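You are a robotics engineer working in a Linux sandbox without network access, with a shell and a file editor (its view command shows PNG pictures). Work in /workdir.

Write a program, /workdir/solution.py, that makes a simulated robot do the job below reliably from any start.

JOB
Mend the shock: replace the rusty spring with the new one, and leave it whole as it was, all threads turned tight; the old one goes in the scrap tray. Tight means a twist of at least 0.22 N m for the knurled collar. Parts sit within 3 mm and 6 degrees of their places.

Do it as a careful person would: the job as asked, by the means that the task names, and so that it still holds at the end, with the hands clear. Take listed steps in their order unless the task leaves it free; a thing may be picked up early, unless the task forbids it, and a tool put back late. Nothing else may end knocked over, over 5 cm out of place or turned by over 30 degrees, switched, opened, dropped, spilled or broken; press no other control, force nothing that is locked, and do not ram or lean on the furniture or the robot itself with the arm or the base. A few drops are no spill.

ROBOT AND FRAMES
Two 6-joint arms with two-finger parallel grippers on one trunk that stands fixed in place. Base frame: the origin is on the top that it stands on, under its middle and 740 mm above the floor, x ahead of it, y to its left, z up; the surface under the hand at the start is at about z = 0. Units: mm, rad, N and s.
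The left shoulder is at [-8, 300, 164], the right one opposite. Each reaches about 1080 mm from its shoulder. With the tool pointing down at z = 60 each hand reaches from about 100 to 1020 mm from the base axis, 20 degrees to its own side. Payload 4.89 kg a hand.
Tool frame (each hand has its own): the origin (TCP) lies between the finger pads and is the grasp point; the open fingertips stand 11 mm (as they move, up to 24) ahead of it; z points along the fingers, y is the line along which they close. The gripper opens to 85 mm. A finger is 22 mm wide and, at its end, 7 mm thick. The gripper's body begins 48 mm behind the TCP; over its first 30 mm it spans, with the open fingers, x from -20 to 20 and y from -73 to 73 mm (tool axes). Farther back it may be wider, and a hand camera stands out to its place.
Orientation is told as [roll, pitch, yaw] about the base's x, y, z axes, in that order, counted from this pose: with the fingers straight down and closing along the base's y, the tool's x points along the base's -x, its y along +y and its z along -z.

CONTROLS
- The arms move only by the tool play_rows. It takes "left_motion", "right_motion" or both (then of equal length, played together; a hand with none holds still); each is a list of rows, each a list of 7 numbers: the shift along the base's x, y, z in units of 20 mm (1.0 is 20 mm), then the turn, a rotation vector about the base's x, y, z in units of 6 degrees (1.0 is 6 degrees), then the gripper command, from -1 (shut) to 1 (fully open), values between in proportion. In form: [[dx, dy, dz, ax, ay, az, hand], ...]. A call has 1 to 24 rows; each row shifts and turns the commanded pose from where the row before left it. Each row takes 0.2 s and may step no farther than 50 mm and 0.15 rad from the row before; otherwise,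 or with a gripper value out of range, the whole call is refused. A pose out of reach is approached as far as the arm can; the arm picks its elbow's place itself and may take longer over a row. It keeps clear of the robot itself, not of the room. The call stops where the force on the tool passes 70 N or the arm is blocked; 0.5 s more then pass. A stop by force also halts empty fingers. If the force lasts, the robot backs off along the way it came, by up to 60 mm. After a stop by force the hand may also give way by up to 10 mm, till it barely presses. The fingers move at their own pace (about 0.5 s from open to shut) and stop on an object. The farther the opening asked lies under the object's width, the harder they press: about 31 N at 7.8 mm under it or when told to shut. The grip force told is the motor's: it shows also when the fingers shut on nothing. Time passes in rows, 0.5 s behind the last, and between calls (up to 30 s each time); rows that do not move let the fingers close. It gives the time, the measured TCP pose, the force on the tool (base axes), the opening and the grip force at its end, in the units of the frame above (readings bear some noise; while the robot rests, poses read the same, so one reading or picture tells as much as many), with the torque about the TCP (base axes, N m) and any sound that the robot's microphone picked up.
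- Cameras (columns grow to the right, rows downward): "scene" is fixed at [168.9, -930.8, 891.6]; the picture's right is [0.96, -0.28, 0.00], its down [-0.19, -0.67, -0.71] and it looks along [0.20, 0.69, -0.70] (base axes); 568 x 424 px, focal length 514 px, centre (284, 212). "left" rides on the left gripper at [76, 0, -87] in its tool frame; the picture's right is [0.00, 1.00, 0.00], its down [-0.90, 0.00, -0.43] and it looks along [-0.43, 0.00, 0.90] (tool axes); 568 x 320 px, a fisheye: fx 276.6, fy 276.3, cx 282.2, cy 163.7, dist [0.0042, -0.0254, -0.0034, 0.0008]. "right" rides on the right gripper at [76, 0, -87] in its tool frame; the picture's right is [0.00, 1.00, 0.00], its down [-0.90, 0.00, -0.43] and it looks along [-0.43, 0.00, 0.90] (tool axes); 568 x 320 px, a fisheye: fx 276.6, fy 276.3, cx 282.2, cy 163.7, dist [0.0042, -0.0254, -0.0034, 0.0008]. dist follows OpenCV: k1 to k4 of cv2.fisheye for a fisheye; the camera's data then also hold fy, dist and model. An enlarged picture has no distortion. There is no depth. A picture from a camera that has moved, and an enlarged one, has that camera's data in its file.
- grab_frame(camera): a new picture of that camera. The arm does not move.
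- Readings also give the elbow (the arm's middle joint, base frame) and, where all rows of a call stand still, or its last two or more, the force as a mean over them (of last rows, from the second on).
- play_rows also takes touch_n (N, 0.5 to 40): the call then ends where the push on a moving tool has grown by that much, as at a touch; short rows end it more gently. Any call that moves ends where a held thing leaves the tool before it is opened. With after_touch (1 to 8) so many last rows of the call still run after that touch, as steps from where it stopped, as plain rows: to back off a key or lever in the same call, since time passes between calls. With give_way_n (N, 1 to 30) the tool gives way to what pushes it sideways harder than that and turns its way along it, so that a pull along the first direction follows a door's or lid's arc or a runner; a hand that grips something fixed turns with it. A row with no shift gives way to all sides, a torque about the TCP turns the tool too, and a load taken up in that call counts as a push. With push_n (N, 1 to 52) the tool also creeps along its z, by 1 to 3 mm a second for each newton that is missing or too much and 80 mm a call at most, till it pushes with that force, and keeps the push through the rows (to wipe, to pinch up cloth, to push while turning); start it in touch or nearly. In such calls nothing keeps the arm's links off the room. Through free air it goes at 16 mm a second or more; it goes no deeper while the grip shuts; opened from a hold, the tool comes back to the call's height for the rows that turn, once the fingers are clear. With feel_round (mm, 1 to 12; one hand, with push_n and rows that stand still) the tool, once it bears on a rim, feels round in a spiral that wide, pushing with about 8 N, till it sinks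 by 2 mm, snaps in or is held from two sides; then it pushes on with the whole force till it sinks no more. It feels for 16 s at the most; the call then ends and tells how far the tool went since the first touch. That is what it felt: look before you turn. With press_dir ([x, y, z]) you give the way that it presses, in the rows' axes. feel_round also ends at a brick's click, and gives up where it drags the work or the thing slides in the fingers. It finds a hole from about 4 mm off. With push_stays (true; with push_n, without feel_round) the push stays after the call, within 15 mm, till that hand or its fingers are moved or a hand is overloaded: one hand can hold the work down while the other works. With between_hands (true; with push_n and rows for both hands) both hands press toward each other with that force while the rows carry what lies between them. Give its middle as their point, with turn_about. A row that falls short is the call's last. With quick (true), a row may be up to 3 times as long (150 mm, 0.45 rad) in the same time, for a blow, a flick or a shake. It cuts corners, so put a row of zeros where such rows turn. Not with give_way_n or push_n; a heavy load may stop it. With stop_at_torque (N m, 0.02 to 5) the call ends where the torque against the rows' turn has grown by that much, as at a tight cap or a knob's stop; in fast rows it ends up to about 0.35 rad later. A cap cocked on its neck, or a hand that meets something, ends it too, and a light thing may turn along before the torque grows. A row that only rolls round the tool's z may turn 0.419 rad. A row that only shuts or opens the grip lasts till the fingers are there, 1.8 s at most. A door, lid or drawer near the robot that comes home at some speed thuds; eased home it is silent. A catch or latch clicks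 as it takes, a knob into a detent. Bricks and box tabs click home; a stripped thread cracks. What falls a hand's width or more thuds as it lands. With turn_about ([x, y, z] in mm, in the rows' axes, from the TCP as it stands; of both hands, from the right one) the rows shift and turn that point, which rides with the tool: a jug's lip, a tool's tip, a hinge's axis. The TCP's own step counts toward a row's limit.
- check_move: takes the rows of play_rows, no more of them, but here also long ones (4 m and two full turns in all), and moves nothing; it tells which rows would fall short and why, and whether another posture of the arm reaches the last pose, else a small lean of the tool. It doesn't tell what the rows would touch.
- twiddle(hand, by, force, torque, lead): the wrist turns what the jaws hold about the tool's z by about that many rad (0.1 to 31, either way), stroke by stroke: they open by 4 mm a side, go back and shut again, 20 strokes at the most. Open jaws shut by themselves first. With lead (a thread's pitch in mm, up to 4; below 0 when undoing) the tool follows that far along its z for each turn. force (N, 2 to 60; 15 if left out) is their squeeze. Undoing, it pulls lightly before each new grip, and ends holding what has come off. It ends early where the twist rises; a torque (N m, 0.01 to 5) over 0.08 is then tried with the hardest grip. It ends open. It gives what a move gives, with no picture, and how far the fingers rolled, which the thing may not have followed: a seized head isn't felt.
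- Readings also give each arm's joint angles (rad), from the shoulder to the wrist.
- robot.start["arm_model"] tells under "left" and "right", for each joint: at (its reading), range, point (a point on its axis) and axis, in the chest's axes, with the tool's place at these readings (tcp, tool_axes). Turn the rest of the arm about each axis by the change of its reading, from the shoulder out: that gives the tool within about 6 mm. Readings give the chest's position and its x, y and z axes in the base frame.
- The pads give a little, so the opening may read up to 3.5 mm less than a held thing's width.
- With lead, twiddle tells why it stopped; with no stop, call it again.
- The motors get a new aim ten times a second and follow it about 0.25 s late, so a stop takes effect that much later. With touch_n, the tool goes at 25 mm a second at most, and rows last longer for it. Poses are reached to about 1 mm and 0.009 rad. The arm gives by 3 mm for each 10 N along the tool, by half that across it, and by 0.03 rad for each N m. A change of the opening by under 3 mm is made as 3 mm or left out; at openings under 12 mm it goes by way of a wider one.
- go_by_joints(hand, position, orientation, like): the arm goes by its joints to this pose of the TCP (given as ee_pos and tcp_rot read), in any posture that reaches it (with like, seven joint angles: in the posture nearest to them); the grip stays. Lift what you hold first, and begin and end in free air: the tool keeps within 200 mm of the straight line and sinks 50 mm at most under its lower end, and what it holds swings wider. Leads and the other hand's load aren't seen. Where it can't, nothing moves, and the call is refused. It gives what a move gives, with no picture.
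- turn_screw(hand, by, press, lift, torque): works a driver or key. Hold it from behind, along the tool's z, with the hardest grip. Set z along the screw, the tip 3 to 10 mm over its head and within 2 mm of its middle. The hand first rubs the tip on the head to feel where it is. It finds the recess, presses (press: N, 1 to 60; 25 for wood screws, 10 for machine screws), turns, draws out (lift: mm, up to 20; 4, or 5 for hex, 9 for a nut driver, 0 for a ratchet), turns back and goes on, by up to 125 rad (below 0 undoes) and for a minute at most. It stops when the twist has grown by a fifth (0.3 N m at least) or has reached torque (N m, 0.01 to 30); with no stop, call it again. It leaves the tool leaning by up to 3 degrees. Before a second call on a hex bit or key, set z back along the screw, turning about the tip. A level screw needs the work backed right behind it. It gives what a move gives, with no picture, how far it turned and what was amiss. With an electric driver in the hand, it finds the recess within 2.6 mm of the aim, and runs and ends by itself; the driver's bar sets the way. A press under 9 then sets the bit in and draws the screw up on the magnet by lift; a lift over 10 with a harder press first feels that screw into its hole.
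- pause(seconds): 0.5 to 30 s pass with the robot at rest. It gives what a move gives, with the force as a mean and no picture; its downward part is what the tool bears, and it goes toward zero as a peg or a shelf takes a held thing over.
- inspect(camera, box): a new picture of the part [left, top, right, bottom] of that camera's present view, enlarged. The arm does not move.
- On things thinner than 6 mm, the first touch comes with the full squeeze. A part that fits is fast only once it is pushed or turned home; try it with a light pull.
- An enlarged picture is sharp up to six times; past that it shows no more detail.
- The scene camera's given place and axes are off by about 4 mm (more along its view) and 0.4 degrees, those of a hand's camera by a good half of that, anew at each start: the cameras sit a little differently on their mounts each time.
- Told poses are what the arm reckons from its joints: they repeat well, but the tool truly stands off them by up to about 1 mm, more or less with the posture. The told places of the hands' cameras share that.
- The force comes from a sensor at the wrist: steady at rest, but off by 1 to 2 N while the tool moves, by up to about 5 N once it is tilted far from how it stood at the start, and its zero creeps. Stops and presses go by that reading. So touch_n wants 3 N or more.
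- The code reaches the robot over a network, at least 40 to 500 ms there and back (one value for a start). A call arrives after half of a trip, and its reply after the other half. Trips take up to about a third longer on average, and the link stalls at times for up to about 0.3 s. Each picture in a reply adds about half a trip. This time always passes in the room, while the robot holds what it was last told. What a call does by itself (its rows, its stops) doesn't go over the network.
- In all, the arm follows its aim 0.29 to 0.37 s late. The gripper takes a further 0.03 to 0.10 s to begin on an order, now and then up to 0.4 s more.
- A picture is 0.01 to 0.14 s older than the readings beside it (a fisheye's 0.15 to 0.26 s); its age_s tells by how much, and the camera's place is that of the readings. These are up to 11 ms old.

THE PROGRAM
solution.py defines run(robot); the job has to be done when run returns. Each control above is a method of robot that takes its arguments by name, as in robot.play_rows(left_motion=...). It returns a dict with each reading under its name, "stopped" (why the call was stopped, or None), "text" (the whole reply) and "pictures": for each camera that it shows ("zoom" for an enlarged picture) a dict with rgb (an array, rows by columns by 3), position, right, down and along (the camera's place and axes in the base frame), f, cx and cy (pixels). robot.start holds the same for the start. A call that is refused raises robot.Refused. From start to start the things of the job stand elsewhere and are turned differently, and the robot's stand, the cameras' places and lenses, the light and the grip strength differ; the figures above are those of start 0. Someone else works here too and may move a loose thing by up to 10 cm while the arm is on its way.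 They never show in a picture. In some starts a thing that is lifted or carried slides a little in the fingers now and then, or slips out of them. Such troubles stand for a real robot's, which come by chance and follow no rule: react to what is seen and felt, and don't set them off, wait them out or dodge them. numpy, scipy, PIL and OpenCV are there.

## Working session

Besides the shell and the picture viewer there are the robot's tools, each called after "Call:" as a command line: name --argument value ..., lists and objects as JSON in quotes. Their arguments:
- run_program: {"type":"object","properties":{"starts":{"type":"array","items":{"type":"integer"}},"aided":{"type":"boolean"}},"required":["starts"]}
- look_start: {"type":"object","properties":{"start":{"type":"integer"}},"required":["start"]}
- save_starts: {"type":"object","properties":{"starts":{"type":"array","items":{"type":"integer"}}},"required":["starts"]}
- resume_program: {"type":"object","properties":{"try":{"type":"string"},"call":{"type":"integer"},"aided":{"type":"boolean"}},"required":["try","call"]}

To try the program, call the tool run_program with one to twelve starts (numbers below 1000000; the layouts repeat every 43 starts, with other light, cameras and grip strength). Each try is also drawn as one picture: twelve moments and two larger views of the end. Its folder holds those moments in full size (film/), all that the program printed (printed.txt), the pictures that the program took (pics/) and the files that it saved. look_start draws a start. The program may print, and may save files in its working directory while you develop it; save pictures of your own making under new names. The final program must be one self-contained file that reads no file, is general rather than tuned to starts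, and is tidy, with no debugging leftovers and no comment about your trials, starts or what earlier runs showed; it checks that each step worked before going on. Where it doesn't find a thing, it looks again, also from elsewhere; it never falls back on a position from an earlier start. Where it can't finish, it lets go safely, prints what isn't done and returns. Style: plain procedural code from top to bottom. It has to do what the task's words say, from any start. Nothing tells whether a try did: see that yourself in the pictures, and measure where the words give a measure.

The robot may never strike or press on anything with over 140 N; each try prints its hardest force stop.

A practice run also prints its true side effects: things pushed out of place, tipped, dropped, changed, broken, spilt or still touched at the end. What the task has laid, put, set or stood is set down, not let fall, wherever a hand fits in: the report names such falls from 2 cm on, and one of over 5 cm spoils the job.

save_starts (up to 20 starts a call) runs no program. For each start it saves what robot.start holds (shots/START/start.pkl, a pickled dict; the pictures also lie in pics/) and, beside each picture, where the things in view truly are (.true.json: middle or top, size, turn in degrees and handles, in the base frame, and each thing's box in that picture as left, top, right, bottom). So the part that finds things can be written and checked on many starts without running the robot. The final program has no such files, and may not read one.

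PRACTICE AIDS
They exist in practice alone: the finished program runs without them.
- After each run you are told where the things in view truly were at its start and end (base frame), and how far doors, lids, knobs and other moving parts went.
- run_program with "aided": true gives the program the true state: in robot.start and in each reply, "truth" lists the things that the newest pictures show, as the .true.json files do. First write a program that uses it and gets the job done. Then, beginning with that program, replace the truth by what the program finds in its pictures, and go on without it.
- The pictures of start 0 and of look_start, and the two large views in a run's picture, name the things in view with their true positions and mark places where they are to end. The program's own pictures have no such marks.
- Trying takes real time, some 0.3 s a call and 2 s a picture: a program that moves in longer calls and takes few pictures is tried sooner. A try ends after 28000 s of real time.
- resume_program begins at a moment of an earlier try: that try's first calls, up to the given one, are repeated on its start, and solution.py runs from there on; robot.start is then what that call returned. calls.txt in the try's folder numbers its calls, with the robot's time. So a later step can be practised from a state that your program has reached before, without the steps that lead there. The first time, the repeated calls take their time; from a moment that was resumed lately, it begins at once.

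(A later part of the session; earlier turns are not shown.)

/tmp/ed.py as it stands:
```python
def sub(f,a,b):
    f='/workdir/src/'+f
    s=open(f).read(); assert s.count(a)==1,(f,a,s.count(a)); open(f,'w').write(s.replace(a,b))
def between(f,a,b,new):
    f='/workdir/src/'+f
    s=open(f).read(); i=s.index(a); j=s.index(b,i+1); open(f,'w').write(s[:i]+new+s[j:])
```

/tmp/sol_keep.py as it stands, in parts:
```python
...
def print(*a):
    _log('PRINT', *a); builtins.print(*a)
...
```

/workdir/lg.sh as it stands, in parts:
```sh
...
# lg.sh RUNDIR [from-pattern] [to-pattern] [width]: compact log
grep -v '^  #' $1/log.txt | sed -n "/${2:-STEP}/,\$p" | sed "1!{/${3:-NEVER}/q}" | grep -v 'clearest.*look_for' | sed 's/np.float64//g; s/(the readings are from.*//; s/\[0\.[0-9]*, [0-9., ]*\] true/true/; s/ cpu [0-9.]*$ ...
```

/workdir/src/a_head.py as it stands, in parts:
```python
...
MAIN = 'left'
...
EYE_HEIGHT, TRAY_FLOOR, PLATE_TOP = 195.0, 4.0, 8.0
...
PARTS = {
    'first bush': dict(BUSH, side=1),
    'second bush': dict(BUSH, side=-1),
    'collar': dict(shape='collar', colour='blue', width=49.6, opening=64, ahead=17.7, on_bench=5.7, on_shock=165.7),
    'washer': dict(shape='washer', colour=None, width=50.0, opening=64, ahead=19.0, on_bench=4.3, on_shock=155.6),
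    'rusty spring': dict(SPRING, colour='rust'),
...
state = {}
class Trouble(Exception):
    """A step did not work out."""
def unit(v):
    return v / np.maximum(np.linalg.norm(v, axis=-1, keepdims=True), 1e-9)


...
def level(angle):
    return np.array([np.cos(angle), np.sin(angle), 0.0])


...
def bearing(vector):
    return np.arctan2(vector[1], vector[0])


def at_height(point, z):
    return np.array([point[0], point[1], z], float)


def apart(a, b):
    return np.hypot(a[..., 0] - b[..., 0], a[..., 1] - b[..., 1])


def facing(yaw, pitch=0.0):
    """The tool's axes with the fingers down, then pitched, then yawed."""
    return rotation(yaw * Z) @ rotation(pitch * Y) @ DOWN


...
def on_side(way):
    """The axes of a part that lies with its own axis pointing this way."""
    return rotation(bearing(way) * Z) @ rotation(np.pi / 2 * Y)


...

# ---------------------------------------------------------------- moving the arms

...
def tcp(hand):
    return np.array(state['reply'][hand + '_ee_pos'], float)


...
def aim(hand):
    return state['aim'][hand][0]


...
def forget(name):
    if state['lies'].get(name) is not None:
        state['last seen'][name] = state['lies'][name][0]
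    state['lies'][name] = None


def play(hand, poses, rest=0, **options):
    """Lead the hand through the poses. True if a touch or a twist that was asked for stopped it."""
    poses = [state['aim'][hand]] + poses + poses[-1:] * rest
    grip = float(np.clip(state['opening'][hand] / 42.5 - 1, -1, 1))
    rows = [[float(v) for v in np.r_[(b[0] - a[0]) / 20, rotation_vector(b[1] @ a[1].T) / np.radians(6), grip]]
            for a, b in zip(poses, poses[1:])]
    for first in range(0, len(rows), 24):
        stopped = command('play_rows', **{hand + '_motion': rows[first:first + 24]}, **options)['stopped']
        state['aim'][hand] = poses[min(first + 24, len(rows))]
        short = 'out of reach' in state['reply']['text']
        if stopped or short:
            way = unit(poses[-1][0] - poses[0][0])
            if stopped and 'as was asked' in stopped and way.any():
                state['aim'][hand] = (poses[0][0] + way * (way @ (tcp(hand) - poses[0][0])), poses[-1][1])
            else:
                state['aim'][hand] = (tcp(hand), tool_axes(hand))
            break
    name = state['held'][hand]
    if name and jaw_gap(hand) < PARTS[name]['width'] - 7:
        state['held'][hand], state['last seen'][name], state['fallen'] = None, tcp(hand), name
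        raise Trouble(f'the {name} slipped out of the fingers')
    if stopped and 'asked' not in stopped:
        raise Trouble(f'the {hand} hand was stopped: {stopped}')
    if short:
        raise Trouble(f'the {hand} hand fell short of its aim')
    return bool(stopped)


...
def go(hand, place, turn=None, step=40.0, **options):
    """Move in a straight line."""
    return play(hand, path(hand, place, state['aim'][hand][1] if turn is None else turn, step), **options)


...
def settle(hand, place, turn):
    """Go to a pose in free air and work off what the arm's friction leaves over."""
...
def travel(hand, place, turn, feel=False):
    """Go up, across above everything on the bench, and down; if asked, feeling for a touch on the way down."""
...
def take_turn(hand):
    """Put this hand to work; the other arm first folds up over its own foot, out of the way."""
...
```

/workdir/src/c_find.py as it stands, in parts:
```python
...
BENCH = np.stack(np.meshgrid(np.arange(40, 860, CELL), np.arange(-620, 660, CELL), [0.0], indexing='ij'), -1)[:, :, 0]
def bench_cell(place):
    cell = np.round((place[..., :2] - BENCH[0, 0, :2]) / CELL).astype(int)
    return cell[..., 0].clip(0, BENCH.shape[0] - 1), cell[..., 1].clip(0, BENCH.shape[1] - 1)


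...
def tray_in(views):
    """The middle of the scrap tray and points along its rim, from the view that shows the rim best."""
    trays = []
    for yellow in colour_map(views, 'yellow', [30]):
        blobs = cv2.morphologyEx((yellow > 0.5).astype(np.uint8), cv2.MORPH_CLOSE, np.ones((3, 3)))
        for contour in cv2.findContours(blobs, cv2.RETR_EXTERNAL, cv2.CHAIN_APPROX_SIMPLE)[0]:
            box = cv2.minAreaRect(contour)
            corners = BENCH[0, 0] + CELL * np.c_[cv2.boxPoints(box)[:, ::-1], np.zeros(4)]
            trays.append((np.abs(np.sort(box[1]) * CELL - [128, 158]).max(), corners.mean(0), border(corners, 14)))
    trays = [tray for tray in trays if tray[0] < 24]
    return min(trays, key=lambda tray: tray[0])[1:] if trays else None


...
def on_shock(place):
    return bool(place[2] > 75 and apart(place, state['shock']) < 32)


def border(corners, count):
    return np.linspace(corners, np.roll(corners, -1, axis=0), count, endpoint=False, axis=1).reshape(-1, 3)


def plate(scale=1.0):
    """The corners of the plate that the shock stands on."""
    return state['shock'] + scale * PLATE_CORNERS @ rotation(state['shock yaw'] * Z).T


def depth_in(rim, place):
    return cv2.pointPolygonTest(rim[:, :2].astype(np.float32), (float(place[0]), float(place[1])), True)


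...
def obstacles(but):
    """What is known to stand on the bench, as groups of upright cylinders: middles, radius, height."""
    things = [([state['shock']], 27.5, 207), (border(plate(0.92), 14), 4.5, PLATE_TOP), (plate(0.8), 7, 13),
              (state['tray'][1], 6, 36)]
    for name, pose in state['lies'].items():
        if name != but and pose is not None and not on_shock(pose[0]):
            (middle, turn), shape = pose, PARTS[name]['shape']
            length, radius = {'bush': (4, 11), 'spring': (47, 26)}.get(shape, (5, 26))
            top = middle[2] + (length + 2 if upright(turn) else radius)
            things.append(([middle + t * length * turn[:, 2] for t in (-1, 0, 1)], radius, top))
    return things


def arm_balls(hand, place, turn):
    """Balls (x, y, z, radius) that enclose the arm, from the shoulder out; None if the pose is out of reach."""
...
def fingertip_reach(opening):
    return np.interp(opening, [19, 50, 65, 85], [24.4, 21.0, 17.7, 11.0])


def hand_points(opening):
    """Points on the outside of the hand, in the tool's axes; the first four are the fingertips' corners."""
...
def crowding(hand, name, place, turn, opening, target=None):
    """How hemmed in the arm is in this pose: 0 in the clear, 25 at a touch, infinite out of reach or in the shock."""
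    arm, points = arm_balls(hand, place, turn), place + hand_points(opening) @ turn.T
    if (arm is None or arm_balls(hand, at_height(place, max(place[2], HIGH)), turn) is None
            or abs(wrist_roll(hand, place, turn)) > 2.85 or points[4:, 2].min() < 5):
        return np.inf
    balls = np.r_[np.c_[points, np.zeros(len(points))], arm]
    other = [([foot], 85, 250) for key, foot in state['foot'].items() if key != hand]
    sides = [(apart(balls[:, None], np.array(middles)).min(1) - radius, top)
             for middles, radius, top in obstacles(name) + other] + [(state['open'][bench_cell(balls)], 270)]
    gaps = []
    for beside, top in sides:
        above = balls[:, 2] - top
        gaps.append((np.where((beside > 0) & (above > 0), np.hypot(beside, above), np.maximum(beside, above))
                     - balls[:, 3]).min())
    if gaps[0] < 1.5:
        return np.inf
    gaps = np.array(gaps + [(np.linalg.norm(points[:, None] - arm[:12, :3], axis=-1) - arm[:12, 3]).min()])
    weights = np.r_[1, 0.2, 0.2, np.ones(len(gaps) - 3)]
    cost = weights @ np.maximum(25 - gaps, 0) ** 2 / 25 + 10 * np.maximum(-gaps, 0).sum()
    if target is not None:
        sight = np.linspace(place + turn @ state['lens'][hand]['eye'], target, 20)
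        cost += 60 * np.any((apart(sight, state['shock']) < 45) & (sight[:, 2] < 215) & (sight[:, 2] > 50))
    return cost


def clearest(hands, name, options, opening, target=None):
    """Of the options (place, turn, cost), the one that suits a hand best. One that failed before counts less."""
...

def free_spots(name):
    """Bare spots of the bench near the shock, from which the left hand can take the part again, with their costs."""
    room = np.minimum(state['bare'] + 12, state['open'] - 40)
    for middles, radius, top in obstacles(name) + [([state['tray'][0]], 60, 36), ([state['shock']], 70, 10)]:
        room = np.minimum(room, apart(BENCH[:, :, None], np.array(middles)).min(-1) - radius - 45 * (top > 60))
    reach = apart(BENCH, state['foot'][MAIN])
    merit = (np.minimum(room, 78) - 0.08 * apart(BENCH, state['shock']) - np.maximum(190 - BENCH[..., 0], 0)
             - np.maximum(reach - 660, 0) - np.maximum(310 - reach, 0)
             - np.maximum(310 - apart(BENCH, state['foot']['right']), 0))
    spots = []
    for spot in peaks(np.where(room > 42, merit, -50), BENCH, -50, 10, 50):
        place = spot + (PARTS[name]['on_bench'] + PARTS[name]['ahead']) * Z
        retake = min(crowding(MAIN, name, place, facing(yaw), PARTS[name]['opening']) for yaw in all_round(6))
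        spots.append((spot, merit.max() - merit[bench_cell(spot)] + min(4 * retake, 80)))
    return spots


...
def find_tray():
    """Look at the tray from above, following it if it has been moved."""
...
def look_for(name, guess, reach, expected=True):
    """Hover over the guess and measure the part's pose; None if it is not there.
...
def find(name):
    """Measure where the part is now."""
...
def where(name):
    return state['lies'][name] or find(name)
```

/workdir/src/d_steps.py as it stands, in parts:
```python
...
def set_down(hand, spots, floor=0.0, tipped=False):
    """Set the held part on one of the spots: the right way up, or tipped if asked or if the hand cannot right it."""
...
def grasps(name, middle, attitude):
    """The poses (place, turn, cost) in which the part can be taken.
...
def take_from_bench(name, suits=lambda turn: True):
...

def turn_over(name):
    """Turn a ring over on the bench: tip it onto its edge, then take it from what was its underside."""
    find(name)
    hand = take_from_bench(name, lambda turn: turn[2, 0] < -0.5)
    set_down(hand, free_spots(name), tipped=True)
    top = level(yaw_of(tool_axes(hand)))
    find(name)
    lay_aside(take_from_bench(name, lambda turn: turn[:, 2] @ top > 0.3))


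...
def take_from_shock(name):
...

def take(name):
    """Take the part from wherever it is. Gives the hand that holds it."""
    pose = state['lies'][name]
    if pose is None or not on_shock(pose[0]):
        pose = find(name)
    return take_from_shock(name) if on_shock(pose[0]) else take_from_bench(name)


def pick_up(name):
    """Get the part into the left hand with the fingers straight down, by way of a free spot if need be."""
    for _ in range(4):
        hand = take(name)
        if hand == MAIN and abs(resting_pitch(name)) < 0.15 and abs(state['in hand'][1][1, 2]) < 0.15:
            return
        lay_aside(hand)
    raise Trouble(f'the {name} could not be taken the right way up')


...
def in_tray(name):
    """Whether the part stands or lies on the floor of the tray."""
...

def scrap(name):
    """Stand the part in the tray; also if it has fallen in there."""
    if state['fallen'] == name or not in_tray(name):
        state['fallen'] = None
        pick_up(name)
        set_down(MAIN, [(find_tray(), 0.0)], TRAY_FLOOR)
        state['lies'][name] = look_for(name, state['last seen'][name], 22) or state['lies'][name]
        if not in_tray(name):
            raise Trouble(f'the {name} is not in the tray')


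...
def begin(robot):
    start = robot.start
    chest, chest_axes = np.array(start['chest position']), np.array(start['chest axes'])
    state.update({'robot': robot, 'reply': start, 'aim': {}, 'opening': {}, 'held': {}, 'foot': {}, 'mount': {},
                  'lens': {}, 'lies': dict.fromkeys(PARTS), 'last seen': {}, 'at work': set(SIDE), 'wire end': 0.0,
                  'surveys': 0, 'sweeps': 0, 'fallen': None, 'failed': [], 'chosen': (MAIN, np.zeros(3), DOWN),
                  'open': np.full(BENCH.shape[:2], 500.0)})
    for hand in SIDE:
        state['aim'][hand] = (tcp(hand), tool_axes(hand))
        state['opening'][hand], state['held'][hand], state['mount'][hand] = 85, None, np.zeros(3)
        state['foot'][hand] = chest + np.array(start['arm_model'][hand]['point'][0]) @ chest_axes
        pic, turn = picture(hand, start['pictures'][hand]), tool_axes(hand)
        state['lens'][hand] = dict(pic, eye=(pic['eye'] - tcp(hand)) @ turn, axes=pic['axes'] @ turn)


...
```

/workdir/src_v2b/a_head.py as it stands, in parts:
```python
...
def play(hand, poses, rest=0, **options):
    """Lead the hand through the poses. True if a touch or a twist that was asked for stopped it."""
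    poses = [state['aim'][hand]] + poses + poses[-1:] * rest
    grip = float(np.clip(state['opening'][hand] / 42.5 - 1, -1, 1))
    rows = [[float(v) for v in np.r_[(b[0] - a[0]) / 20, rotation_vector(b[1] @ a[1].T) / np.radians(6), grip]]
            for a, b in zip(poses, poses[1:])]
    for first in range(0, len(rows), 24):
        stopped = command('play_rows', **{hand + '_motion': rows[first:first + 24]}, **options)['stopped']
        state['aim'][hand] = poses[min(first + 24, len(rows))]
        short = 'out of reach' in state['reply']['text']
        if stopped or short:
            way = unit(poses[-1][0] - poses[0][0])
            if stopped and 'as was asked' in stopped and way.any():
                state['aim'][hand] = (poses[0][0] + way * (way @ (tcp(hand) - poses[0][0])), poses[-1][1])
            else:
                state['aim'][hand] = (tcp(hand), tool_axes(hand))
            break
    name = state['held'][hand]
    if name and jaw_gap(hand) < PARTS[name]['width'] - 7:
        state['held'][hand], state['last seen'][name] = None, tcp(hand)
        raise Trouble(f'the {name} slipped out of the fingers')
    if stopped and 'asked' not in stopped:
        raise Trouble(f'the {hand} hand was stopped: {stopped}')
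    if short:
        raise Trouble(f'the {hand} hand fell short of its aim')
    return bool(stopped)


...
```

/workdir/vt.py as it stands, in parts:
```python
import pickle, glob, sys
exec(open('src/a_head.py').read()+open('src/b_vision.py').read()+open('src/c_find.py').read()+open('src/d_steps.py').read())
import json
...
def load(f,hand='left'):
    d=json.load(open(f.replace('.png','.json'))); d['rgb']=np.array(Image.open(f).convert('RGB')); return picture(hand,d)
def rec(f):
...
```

View /tmp/m.png

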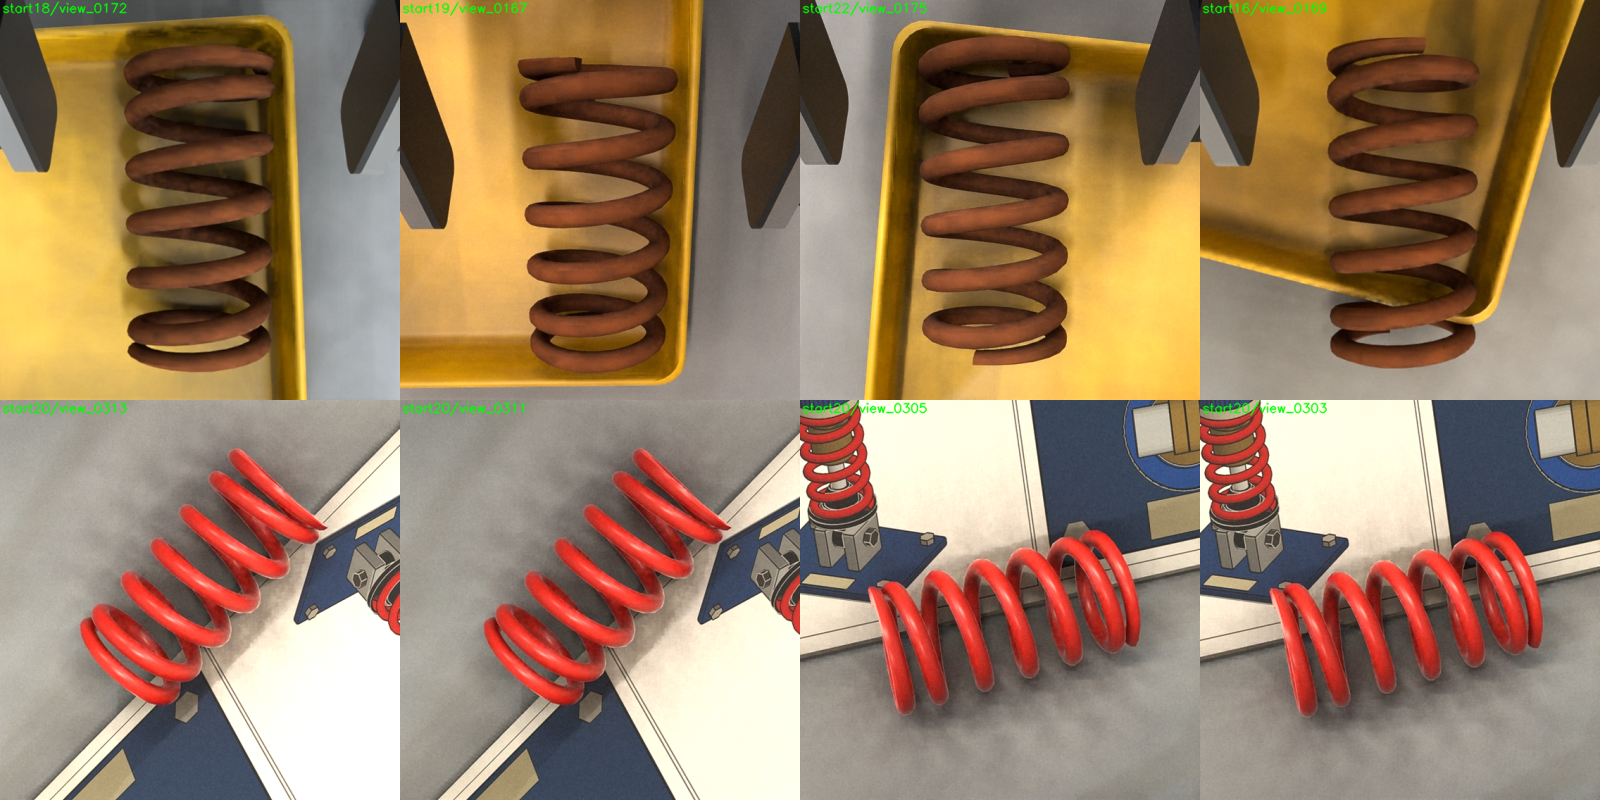

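```bash
cd /workdir && python3 - <<'E'
exec(open('/tmp/ed.py').read())
sub('a_head.py',"""        state['held'][hand], state['last seen'][name], state['fallen'] = None, tcp(hand), name
""","""        state['held'][hand], state['last seen'][name] = None, tcp(hand)
        state['fallen'].add(name)
""")
sub('d_steps.py',"'fallen': None,","'fallen': set(),")
sub('d_steps.py',"""    state['last seen'][name] = state['lies'][name][0]
""","""    state['last seen'][name] = state['lies'][name][0]
    state['fallen'].discard(name)
""")
between('d_steps.py','def scrap(name)','# ------','''def stand_in_tray(name):
    pick_up(name)
    set_down(MAIN, [(find_tray(), 0.0)], TRAY_FLOOR)
    state['lies'][name] = look_for(name, state['last seen'][name], 22) or state['lies'][name]
    if not in_tray(name):
        raise Trouble(f'the {name} is not in the tray')


def scrap(name):
    if not in_tray(name):
        stand_in_tray(name)


def check_tray(name):
    """Look once more; if the part has only fallen into the tray, set it down there properly."""
    forget(name)
    if name in state['fallen'] or not in_tray(name):
        stand_in_tray(name)


''')
sub('d_steps.py','''def turn_over(name):''','''def wedged(name):
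    """Whether the part is a spring that lies too close to something for the fingers to get round it."""
    part, (middle, attitude) = PARTS[name], where(name)
    return part['shape'] == 'spring' and abs(attitude[2, 2]) < 0.15 and all(
        crowding(hand, name, place, turn, part['opening']) > 28
        for hand in SIDE for place, turn, _ in grasps(name, middle, attitude))


def roll_clear(name):
    """Press the shut fingertips on a lying spring and roll it a little way toward the side with more room."""
    middle, attitude = where(name)
    across, along = unit(np.cross(attitude[:, 2], Z)), np.outer([-25, 0, 25], attitude[:, 2])
    way = max((across, -across), key=lambda way: room_at(middle + along + 32 * way, name).mean())
    touch = middle + PARTS[name]['width'] / 2 * Z - 9 * way
    options = [(touch - fingertip_reach(0) * turn[:, 2] - 11 * bool(lean) * way, turn, 20 * lean)
               for side in (1, -1) for lean in (0, 0.3, 0.55) for turn in [facing(bearing(side * way), side * lean)]]
    hand, place, turn = clearest(SIDE, name, options, 0)
    take_turn(hand)
    state['opening'][hand] = 0
    travel(hand, place + 60 * Z, turn)
    settle(hand, place + 25 * Z, turn)
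    if go(hand, place - 10 * Z, step=1.0, touch_n=4):
        go(hand, aim(hand) + 56 * way, step=4)
    go(hand, aim(hand) + 45 * Z, step=15)


def turn_over(name):''')
between('d_steps.py','def take(name)','def pick_up','''def take(name):
    """Take the part from wherever it is. Gives the hand that holds it."""
    if state['lies'][name] is None or not on_shock(where(name)[0]):
        find(name)
    if on_shock(where(name)[0]):
        return take_from_shock(name)
    for _ in range(5):
        if depth_in(state['tray'][1], where(name)[0]) > -40:
            find_tray()
        if not wedged(name):
            break
        roll_clear(name)
        forget(name)
    return take_from_bench(name)


''')
sub('c_find.py',"""    arm, points = arm_balls(hand, place, turn), place + hand_points(opening) @ turn.T
""","""    closing = hand_points(min(opening, PARTS[name]['width']))[:4]
    arm, points = arm_balls(hand, place, turn), place + np.r_[closing, hand_points(opening)] @ turn.T
""")
sub('c_find.py',"points[4:, 2].min() < 5","points[8:, 2].min() < 5")
sub('c_find.py','''    """How hemmed in the arm is in this pose: 0 in the clear, 25 at a touch, infinite out of reach or in the shock."""
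''','''    """How hemmed in the arm is in this pose: 0 in the clear, 25 at a touch.

    It is infinite out of reach, or where the hand would meet the shock or pinch the tray's rim.
    """
''')
sub('c_find.py',"""    if gaps[0] < 1.5:
""","""    if gaps[0] < 1.5 or gaps[1] < -1:
""")
sub('c_find.py',"""    things = [([state['shock']], 27.5, 207), (border(plate(0.92), 14), 4.5, PLATE_TOP), (plate(0.8), 7, 13),
              (state['tray'][1], 6, 36)]
""","""    things = [([state['shock']], 27.5, 207), (state['tray'][1], 6, 36), (border(plate(0.92), 14), 4.5, PLATE_TOP),
              (plate(0.8), 7, 13)]
""")
sub('c_find.py',"weights = np.r_[1, 0.2, 0.2, np.ones(len(gaps) - 3)]","weights = np.r_[1, 0.5, 0.2, 0.2, np.ones(len(gaps) - 4)]")
between('c_find.py','def free_spots','    reach = apart','''def room_at(places, name):
    """How far it is from these places to anything else; tall things count as nearer."""
    room = state['open'][bench_cell(places)] - 40
    for middles, radius, top in obstacles(name):
        room = np.minimum(room, apart(places[..., None, :], np.array(middles)).min(-1) - radius - 45 * (top > 60))
    return room


def free_spots(name):
    """Bare spots of the bench near the shock, from which the left hand can take the part again, with their costs."""
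    room = np.min([room_at(BENCH, name), state['bare'] + 12, apart(BENCH, state['tray'][0]) - 60,
                   apart(BENCH, state['shock']) - 70], axis=0)
''')
E
grep -n "gaps\b" src/c_find.py; ./build.sh final && python3 lint.py && ./build.sh dev src/x_drop.py
cat > /tmp/b.py <<'E'
exec(open('vt.py').read())
for run,name,f in (('runs/027_start18','rusty spring','0172'),('runs/027_start19','rusty spring','0167'),('runs/027_start22','rusty spring','0175'),('runs/027_start16','rusty spring','0169'),('runs/027_start20','new spring','0313'),('runs/025_start12','new spring',None)):
    r=rec(run+'/view_%s.pkl'%f if f else sorted(glob.glob(run+'/view_*'))[-1])
    state.update(pickle.load(open(run+'/maps.pkl','rb'))); state.update(r['state']);  state['failed']=[]
    tr={t['name']:t for t in r['truth']}
    if 'scrap tray' in tr:
        d=at_height(np.array(tr['scrap tray']['centre'])-state['tray'][0],0); state['tray']=(state['tray'][0]+d,state['tray'][1]+d)
    mid=np.array(tr[name]['centre']); att=on_side(level(np.radians(tr[name]['yaw']+90)))
    for k in range(5):
        state['lies'][name]=mid,att
        w=wedged(name)
        best=min((crowding(h,name,p,t,68),h,round(np.arcsin(t[2,0]),2)) for h in SIDE for p,t,_ in grasps(name,mid,att))
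        print(run,mid.round(),w,best)
        if not w: break
        across, along = unit(np.cross(att[:, 2], Z)), np.outer([-25, 0, 25], att[:, 2])
        way = max((across, -across), key=lambda way: room_at(mid + along + 32 * way, name).mean())
        touch = mid + 24.4 * Z - 9 * way
        options = [(touch - fingertip_reach(0) * turn[:, 2] - 11 * bool(lean) * way, turn, 20 * lean)
               for side in (1, -1) for lean in (0, 0.3, 0.55) for turn in [facing(bearing(side * way), side * lean)]]
        print('   way',way.round(2),[round(crowding(h,name,p,t,0),0) for h in SIDE for p,t,_ in options])
        mid=mid+22*way
E
python3 /tmp/b.py | sed 's/np.float64//g'
```

```text
186:    gaps = []
189:        gaps.append((np.where((beside > 0) & (above > 0), np.hypot(beside, above), np.maximum(beside, above))
191:    if gaps[0] < 1.5 or gaps[1] < -1:
193:    gaps = np.array(gaps + [(np.linalg.norm(points[:, None] - arm[:12, :3], axis=-1) - arm[:12, 3]).min()])
194:    weights = np.r_[1, 0.5, 0.2, 0.2, np.ones(len(gaps) - 4)]
195:    cost = weights @ np.maximum(25 - gaps, 0) ** 2 / 25 + 10 * np.maximum(-gaps, 0).sum()
1705 solution.py
unused ['run']
long []
1831 solution.py
runs/027_start18 [382. 262.  28.] False ((17.017830408662356), 'left', (0.0))
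runs/027_start19 [466. 114.  28.] True (inf, 'left', (-0.55))
   way [-1.    0.03 -0.  ] [(1.0), (1.0), (1.0), (1.0), (1.0), (1.0), (1.0), (1.0), (1.0), (1.0), (1.0), (1.0)]
runs/027_start19 [444. 115.  28.] False ((6.566707954539665), 'left', (0.0))
runs/027_start22 [401. 165.  28.] True (inf, 'left', (-0.55))
   way [ 1.    0.09 -0.  ] [(1.0), (1.0), (0.0), (1.0), (1.0), (0.0), (1.0), (1.0), (0.0), (1.0), (1.0), (0.0)]
runs/027_start22 [423. 167.  28.] False ((4.2535994838196896), 'left', (0.0))
runs/027_start16 [402. 184.  28.] True (inf, 'left', (-0.55))
   way [ 0.97  0.24 -0.  ] [(0.0), (1.0), (0.0), (0.0), (1.0), (0.0), (0.0), (1.0), inf, (0.0), (1.0), inf]
runs/027_start16 [423. 189.  28.] False ((3.1320408686231196), 'left', (-0.55))
runs/027_start20 [ 544. -262.   24.] True ((412.87925968441164), 'right', (-0.55))
   way [-0.95 -0.33  0.  ] [inf, inf, (309.0), inf, inf, (309.0), inf, (25.0), (25.0), (476.0), (25.0), (25.0)]
runs/027_start20 [ 523. -269.   24.] True ((72.03467228781386), 'right', (-0.55))
   way [-0.95 -0.33  0.  ] [inf, inf, (60.0), inf, inf, (60.0), inf, (25.0), (25.0), (188.0), (11.0), (7.0)]
runs/027_start20 [ 502. -276.   24.] False ((25.0), 'right', (-0.55))
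runs/025_start12 [ 326. -428.   24.] True ((806.0), 'right', (-0.55))
   way [-0.33  0.95 -0.  ] [inf, inf, inf, inf, inf, (12.0), (25.0), inf, inf, (25.0), inf, inf]
runs/025_start12 [ 319. -407.   24.] True ((806.0), 'right', (-0.55))
   way [-0.33  0.95 -0.  ] [inf, inf, inf, inf, (21.0), (0.0), inf, inf, inf, inf, inf, inf]
runs/025_start12 [ 312. -386.   24.] True ((806.0), 'right', (-0.55))
   way [-0.33  0.95 -0.  ] [inf, inf, inf, inf, (4.0), (0.0), inf, inf, inf, inf, inf, inf]
runs/025_start12 [ 305. -366.   24.] True ((806.0), 'right', (-0.55))
   way [-0.33  0.95 -0.  ] [inf, inf, inf, inf, (0.0), (14.0), inf, inf, inf, inf, inf, inf]
runs/025_start12 [ 297. -345.   24.] True ((806.0), 'right', (-0.55))
   way [-0.33  0.95 -0.  ] [inf, inf, inf, inf, (0.0), inf, inf, inf, inf, inf, inf, inf]
```

```bash
cd /workdir && python3 - <<'E'
exec(open('/tmp/ed.py').read())
sub('c_find.py',"border(corners, 14)","border(corners, 32)")
sub('c_find.py',"""    closing = hand_points(min(opening, PARTS[name]['width']))[:4]
    arm, points = arm_balls(hand, place, turn), place + np.r_[closing, hand_points(opening)] @ turn.T
""","""    closing = [hand_points(gap)[:4] for gap in np.linspace(min(opening, PARTS[name]['width']), opening, 3)[:2]]
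    arm, points = arm_balls(hand, place, turn), place + np.vstack(closing + [hand_points(opening)]) @ turn.T
""")
sub('c_find.py',"points[8:, 2].min() < 5","points[12:, 2].min() < 5")
sub('d_steps.py',"""    way = max((across, -across), key=lambda way: room_at(middle + along + 32 * way, name).mean())
""","""    way = max((across, -across), key=lambda way: min(room_at(middle + along + 32 * way, name).mean(), 15)
              - 0.05 * apart(middle + 32 * way, state['shock']))
""")
sub('d_steps.py',"""    for _ in range(5):
        if depth_in""","""    for _ in range(7):
        if depth_in""")
sub('d_steps.py',"toward the side with more room.","toward open room, or else the shock.")
E
./build.sh final && python3 lint.py && ./build.sh dev src/x_drop.py; python3 /tmp/b.py | sed 's/np.float64//g' | head -12
```

```text
1706 solution.py
unused ['run']
long []
1832 solution.py
runs/027_start18 [382. 262.  28.] False ((17.017830408662356), 'left', (0.0))
runs/027_start19 [466. 114.  28.] True (inf, 'left', (-0.55))
   way [-1.    0.03 -0.  ] [(1.0), (1.0), (1.0), (1.0), (1.0), (1.0), (1.0), (1.0), (1.0), (1.0), (1.0), (1.0)]
runs/027_start19 [444. 115.  28.] False ((6.566707954539665), 'left', (0.0))
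runs/027_start22 [401. 165.  28.] True (inf, 'left', (-0.55))
   way [ 1.    0.09 -0.  ] [(1.0), (1.0), (0.0), (1.0), (1.0), (0.0), (1.0), (1.0), (0.0), (1.0), (1.0), (0.0)]
runs/027_start22 [423. 167.  28.] False ((4.2535994838196896), 'left', (0.0))
runs/027_start16 [402. 184.  28.] True (inf, 'left', (-0.55))
   way [ 0.97  0.24 -0.  ] [(0.0), (1.0), (0.0), (0.0), (1.0), (0.0), (0.0), (1.0), inf, (0.0), (1.0), inf]
runs/027_start16 [423. 189.  28.] False ((3.1320408686231196), 'left', (-0.55))
runs/027_start20 [ 544. -262.   24.] True ((412.87925968441164), 'right', (-0.55))
   way [-0.95 -0.33  0.  ] [inf, inf, (309.0), inf, inf, (309.0), inf, (25.0), (25.0), (476.0), (25.0), (25.0)]
```

Call:
run_program --starts '[16,17,18,19,20,22]' --aided true

```text
start 16: the program ran to its end; ended at 1181 s after 603 calls; force stops 0; side effects: none; picture: runs/029_start16/film.png
truly, at the start (base frame, mm): new spring middle [257.0, -161.0, 48.0], turned 70.0 degrees; nylon washer middle [350.0, -150.0, 155.0], turned -90.0 degrees; knurled collar middle [350.0, -150.0, 166.0], turned -90.0 degrees; eye bush middle [350.0, -139.0, 195.0], turned 90.0 degrees; eye bush middle [350.0, -161.0, 195.0], turned 90.0 degrees; rusty spring middle [350.0, -150.0, 104.0], turned -90.0 degrees; shock scrap top [430.0, 130.0, 4.0], turned -90.0 degrees; leaflet middle [657.0, -313.0, 133.0], turned -108.0 degrees; scrap tray middle [430.0, 130.0, 18.0], turned -90.0 degrees
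truly, at the end (base frame, mm): new spring middle [351.0, -150.0, 104.0], turned -92.0 degrees; nylon washer middle [350.0, -151.0, 155.0], turned -60.0 degrees; knurled collar middle [350.0, -150.0, 166.0], turned -172.0 degrees; eye bush middle [350.0, -139.0, 195.0], turned 180.0 degrees; eye bush middle [350.0, -161.0, 195.0], turned 0.0 degrees; rusty spring middle [433.0, 128.0, 52.0], turned 150.0 degrees
Trying to put the rusty spring in the scrap tray: the rusty spring slipped out of the fingers.
Trying to fit the new spring: the new spring slipped out of the fingers.
The shock is mended and the rusty spring is in the scrap tray.

start 17: the program ran to its end; ended at 544 s after 315 calls; force stops 0; side effects: none; picture: runs/029_start17/film.png
truly, at the start (base frame, mm): new spring middle [493.0, -125.0, 48.0], turned -158.0 degrees; nylon washer middle [350.0, -50.0, 155.0], turned -90.0 degrees; knurled collar middle [350.0, -50.0, 166.0], turned -90.0 degrees; eye bush middle [350.0, -39.0, 195.0], turned 90.0 degrees; eye bush middle [350.0, -61.0, 195.0], turned 90.0 degrees; rusty spring middle [350.0, -50.0, 104.0], turned -90.0 degrees; shock scrap top [430.0, 230.0, 4.0], turned -90.0 degrees; scrap tray middle [430.0, 230.0, 18.0], turned -90.0 degrees; leaflet middle [692.0, -211.0, 133.0], turned -93.0 degrees
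truly, at the end (base frame, mm): new spring middle [597.0, -60.0, 24.0], turned -97.0 degrees; nylon washer middle [484.0, 28.0, 5.0], turned -120.0 degrees; knurled collar middle [280.0, 84.0, 6.0], turned 64.0 degrees; eye bush middle [218.0, -122.0, 10.0], turned 30.0 degrees; eye bush middle [213.0, 8.0, 10.0], turned 45.0 degrees; rusty spring middle [423.0, 228.0, 52.0], turned -151.0 degrees; shock scrap top [421.0, 228.0, 4.0], turned -87.0 degrees
Trying to put the rusty spring in the scrap tray: the rusty spring slipped out of the fingers.
Trying to fit the new spring: the new spring slipped out of the fingers.
Trying to fit the new spring: there is no room to work with the new spring.
Trying to fit the new spring: there is no room to work with the new spring.
Trying to fit the new spring: there is no room to work with the new spring.
Trying to fit the new spring: there is no room to work with the new spring.
Trying to fit the new spring: there is no room to work with the new spring.
Not done: fit the new spring; fit the washer; screw the collar tight; push in the first bush; push in the second bush; squeeze the bushes home; see that the rusty spring is still in the tray.

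start 18: the program ran to its end; ended at 838 s after 535 calls; force stops 0; side effects: none; picture: runs/029_start18/film.png
truly, at the start (base frame, mm): new spring middle [267.0, -91.0, 48.0], turned 108.0 degrees; nylon washer middle [350.0, 0.0, 155.0], turned -90.0 degrees; knurled collar middle [350.0, 0.0, 166.0], turned -90.0 degrees; eye bush middle [350.0, 11.0, 195.0], turned 90.0 degrees; eye bush middle [350.0, -11.0, 195.0], turned 90.0 degrees; rusty spring middle [350.0, 0.0, 104.0], turned -90.0 degrees; shock scrap top [430.0, 280.0, 4.0], turned -90.0 degrees; leaflet middle [641.0, -163.0, 133.0], turned -97.0 degrees
truly, at the end (base frame, mm): new spring middle [350.0, -1.0, 104.0], turned 84.0 degrees; nylon washer middle [350.0, -1.0, 155.0], turned -180.0 degrees; knurled collar middle [350.0, 0.0, 166.0], turned -155.0 degrees; eye bush middle [350.0, 11.0, 195.0], turned 0.0 degrees; eye bush middle [350.0, -11.0, 195.0], turned 180.0 degrees; rusty spring middle [424.0, 327.0, 52.0], turned 180.0 degrees; shock scrap top [423.0, 327.0, 4.0], turned -97.0 degrees
Trying to put the rusty spring in the scrap tray: the rusty spring slipped out of the fingers.
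Trying to fit the new spring: the new spring slipped out of the fingers.
The shock is mended and the rusty spring is in the scrap tray.

start 19: the program ran to its end; ended at 960 s after 529 calls; force stops 0; side effects: shock rusty was dropped, not set down; picture: runs/029_start19/film.png
truly, at the start (base frame, mm): new spring middle [194.0, -213.0, 48.0], turned 79.0 degrees; nylon washer middle [350.0, -150.0, 155.0], turned -90.0 degrees; knurled collar middle [350.0, -150.0, 166.0], turned -90.0 degrees; eye bush middle [350.0, -139.0, 195.0], turned 90.0 degrees; eye bush middle [350.0, -161.0, 195.0], turned 90.0 degrees; rusty spring middle [350.0, -150.0, 104.0], turned -90.0 degrees; shock scrap top [430.0, 130.0, 4.0], turned -90.0 degrees; leaflet middle [585.0, -412.0, 133.0], turned -111.0 degrees; scrap tray middle [430.0, 130.0, 18.0], turned -90.0 degrees
truly, at the end (base frame, mm): new spring middle [350.0, -151.0, 104.0], turned -89.0 degrees; nylon washer middle [350.0, -149.0, 155.0], turned -61.0 degrees; knurled collar middle [350.0, -150.0, 166.0], turned 176.0 degrees; eye bush middle [357.0, 178.0, 11.0], turned 42.0 degrees; eye bush middle [221.0, -67.0, 10.0], turned 30.0 degrees; rusty spring middle [420.0, 118.0, 28.0], turned 2.0 degrees; shock scrap top [432.0, 132.0, 4.0], turned -91.0 degrees
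Trying to put the rusty spring in the scrap tray: the rusty spring slipped out of the fingers.
Trying to fit the new spring: the new spring slipped out of the fingers.
Trying to push in the first bush: there is no room to work with the first bush.
Trying to push in the first bush: there is no room to work with the first bush.
Trying to push in the first bush: there is no room to work with the first bush.
Trying to push in the first bush: there is no room to work with the first bush.
Trying to push in the first bush: there is no room to work with the first bush.
Trying to push in the first bush: there is no room to work with the first bush.
Not done: push in the first bush; push in the second bush; squeeze the bushes home; see that the rusty spring is still in the tray.

start 20: the program ran to its end; ended at 2321 s after 1234 calls; force stops 0; side effects: shock rusty was dropped, not set down; picture: runs/029_start20/film.png
truly, at the start (base frame, mm): new spring middle [429.0, -183.0, 48.0], turned 162.0 degrees; nylon washer middle [350.0, -50.0, 155.0], turned -90.0 degrees; knurled collar middle [350.0, -50.0, 166.0], turned -90.0 degrees; eye bush middle [350.0, -39.0, 195.0], turned 90.0 degrees; eye bush middle [350.0, -61.0, 195.0], turned 90.0 degrees; rusty spring middle [350.0, -50.0, 104.0], turned -90.0 degrees; shock scrap top [430.0, 230.0, 4.0], turned -90.0 degrees; leaflet middle [648.0, -205.0, 133.0], turned -74.0 degrees; scrap tray middle [430.0, 230.0, 18.0], turned -90.0 degrees
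truly, at the end (base frame, mm): new spring middle [350.0, -51.0, 104.0], turned 93.0 degrees; nylon washer middle [350.0, -50.0, 155.0], turned -53.0 degrees; knurled collar middle [350.0, -50.0, 166.0], turned -157.0 degrees; eye bush middle [350.0, -39.0, 195.0], turned 0.0 degrees; eye bush middle [350.0, -61.0, 195.0], turned 0.0 degrees; rusty spring middle [398.0, 243.0, 28.0], turned 180.0 degrees; shock scrap top [426.0, 231.0, 4.0], turned -90.0 degrees
Trying to put the rusty spring in the scrap tray: the rusty spring slipped out of the fingers.
Trying to fit the new spring: the new spring slipped out of the fingers.
Trying to fit the new spring: the new spring slipped out of the fingers.
Trying to fit the new spring: the left hand fell short of its aim.
Trying to fit the new spring: the left hand fell short of its aim.
Trying to fit the new spring: the new spring slipped out of the fingers.
Trying to see that the rusty spring is still in the tray: there is no room to work with the rusty spring.
Trying to see that the rusty spring is still in the tray: there is no room to work with the rusty spring.
Trying to see that the rusty spring is still in the tray: there is no room to work with the rusty spring.
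Trying to see that the rusty spring is still in the tray: there is no room to work with the rusty spring.
Trying to see that the rusty spring is still in the tray: there is no room to work with the rusty spring.
Trying to see that the rusty spring is still in the tray: there is no room to work with the rusty spring.
Not done: see that the rusty spring is still in the tray.

start 22: the program ran to its end; ended at 1176 s after 544 calls; force stops 0; side effects: shock rusty was dropped, not set down; picture: runs/029_start22/film.png
truly, at the start (base frame, mm): new spring middle [238.0, -382.0, 48.0], turned 147.0 degrees; nylon washer middle [350.0, -150.0, 155.0], turned -90.0 degrees; knurled collar middle [350.0, -150.0, 166.0], turned -90.0 degrees; eye bush middle [350.0, -139.0, 195.0], turned 90.0 degrees; eye bush middle [350.0, -161.0, 195.0], turned 90.0 degrees; rusty spring middle [350.0, -150.0, 104.0], turned -90.0 degrees; shock scrap top [430.0, 130.0, 4.0], turned -90.0 degrees; scrap tray middle [430.0, 130.0, 18.0], turned -90.0 degrees
truly, at the end (base frame, mm): new spring middle [350.0, -149.0, 104.0], turned -91.0 degrees; nylon washer middle [349.0, -150.0, 155.0], turned -120.0 degrees; knurled collar middle [350.0, -150.0, 166.0], turned -155.0 degrees; eye bush middle [756.0, 411.0, 9.0], turned 166.0 degrees; eye bush middle [207.0, -116.0, 10.0], turned -150.0 degrees; rusty spring middle [395.0, 134.0, 28.0], turned -177.0 degrees; shock scrap top [429.0, 130.0, 4.0], turned -90.0 degrees
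Trying to put the rusty spring in the scrap tray: the rusty spring slipped out of the fingers.
Trying to fit the new spring: the new spring slipped out of the fingers.
Trying to push in the first bush: there is no room to work with the first bush.
Trying to push in the first bush: there is no room to work with the first bush.
Trying to push in the first bush: there is no room to work with the first bush.
Trying to push in the first bush: there is no room to work with the first bush.
Trying to push in the first bush: there is no room to work with the first bush.
Trying to push in the first bush: there is no room to work with the first bush.
Not done: push in the first bush; push in the second bush; squeeze the bushes home; see that the rusty spring is still in the tray.
```

```bash
cd /workdir && ls && wc -l src/*.py && ls runs | tail -12
```

```text
build.sh
e1.py
lg.sh
lib.py
lint.py
mont.py
pics
runs
shots
solution.py
src
src_v1
src_v2a
src_v2b
start0
sv.py
t1.py
t2.py
t3.py
tab.py
vt.py
  284 src/a_head.py
  248 src/b_vision.py
  562 src/c_find.py
  612 src/d_steps.py
   38 src/x_drop.py
   88 src/z_dev.py
 1832 total
027_start17
027_start18
027_start19
027_start20
027_start22
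028_start26
029_start16
029_start17
029_start18
029_start19
029_start20
029_start22
```

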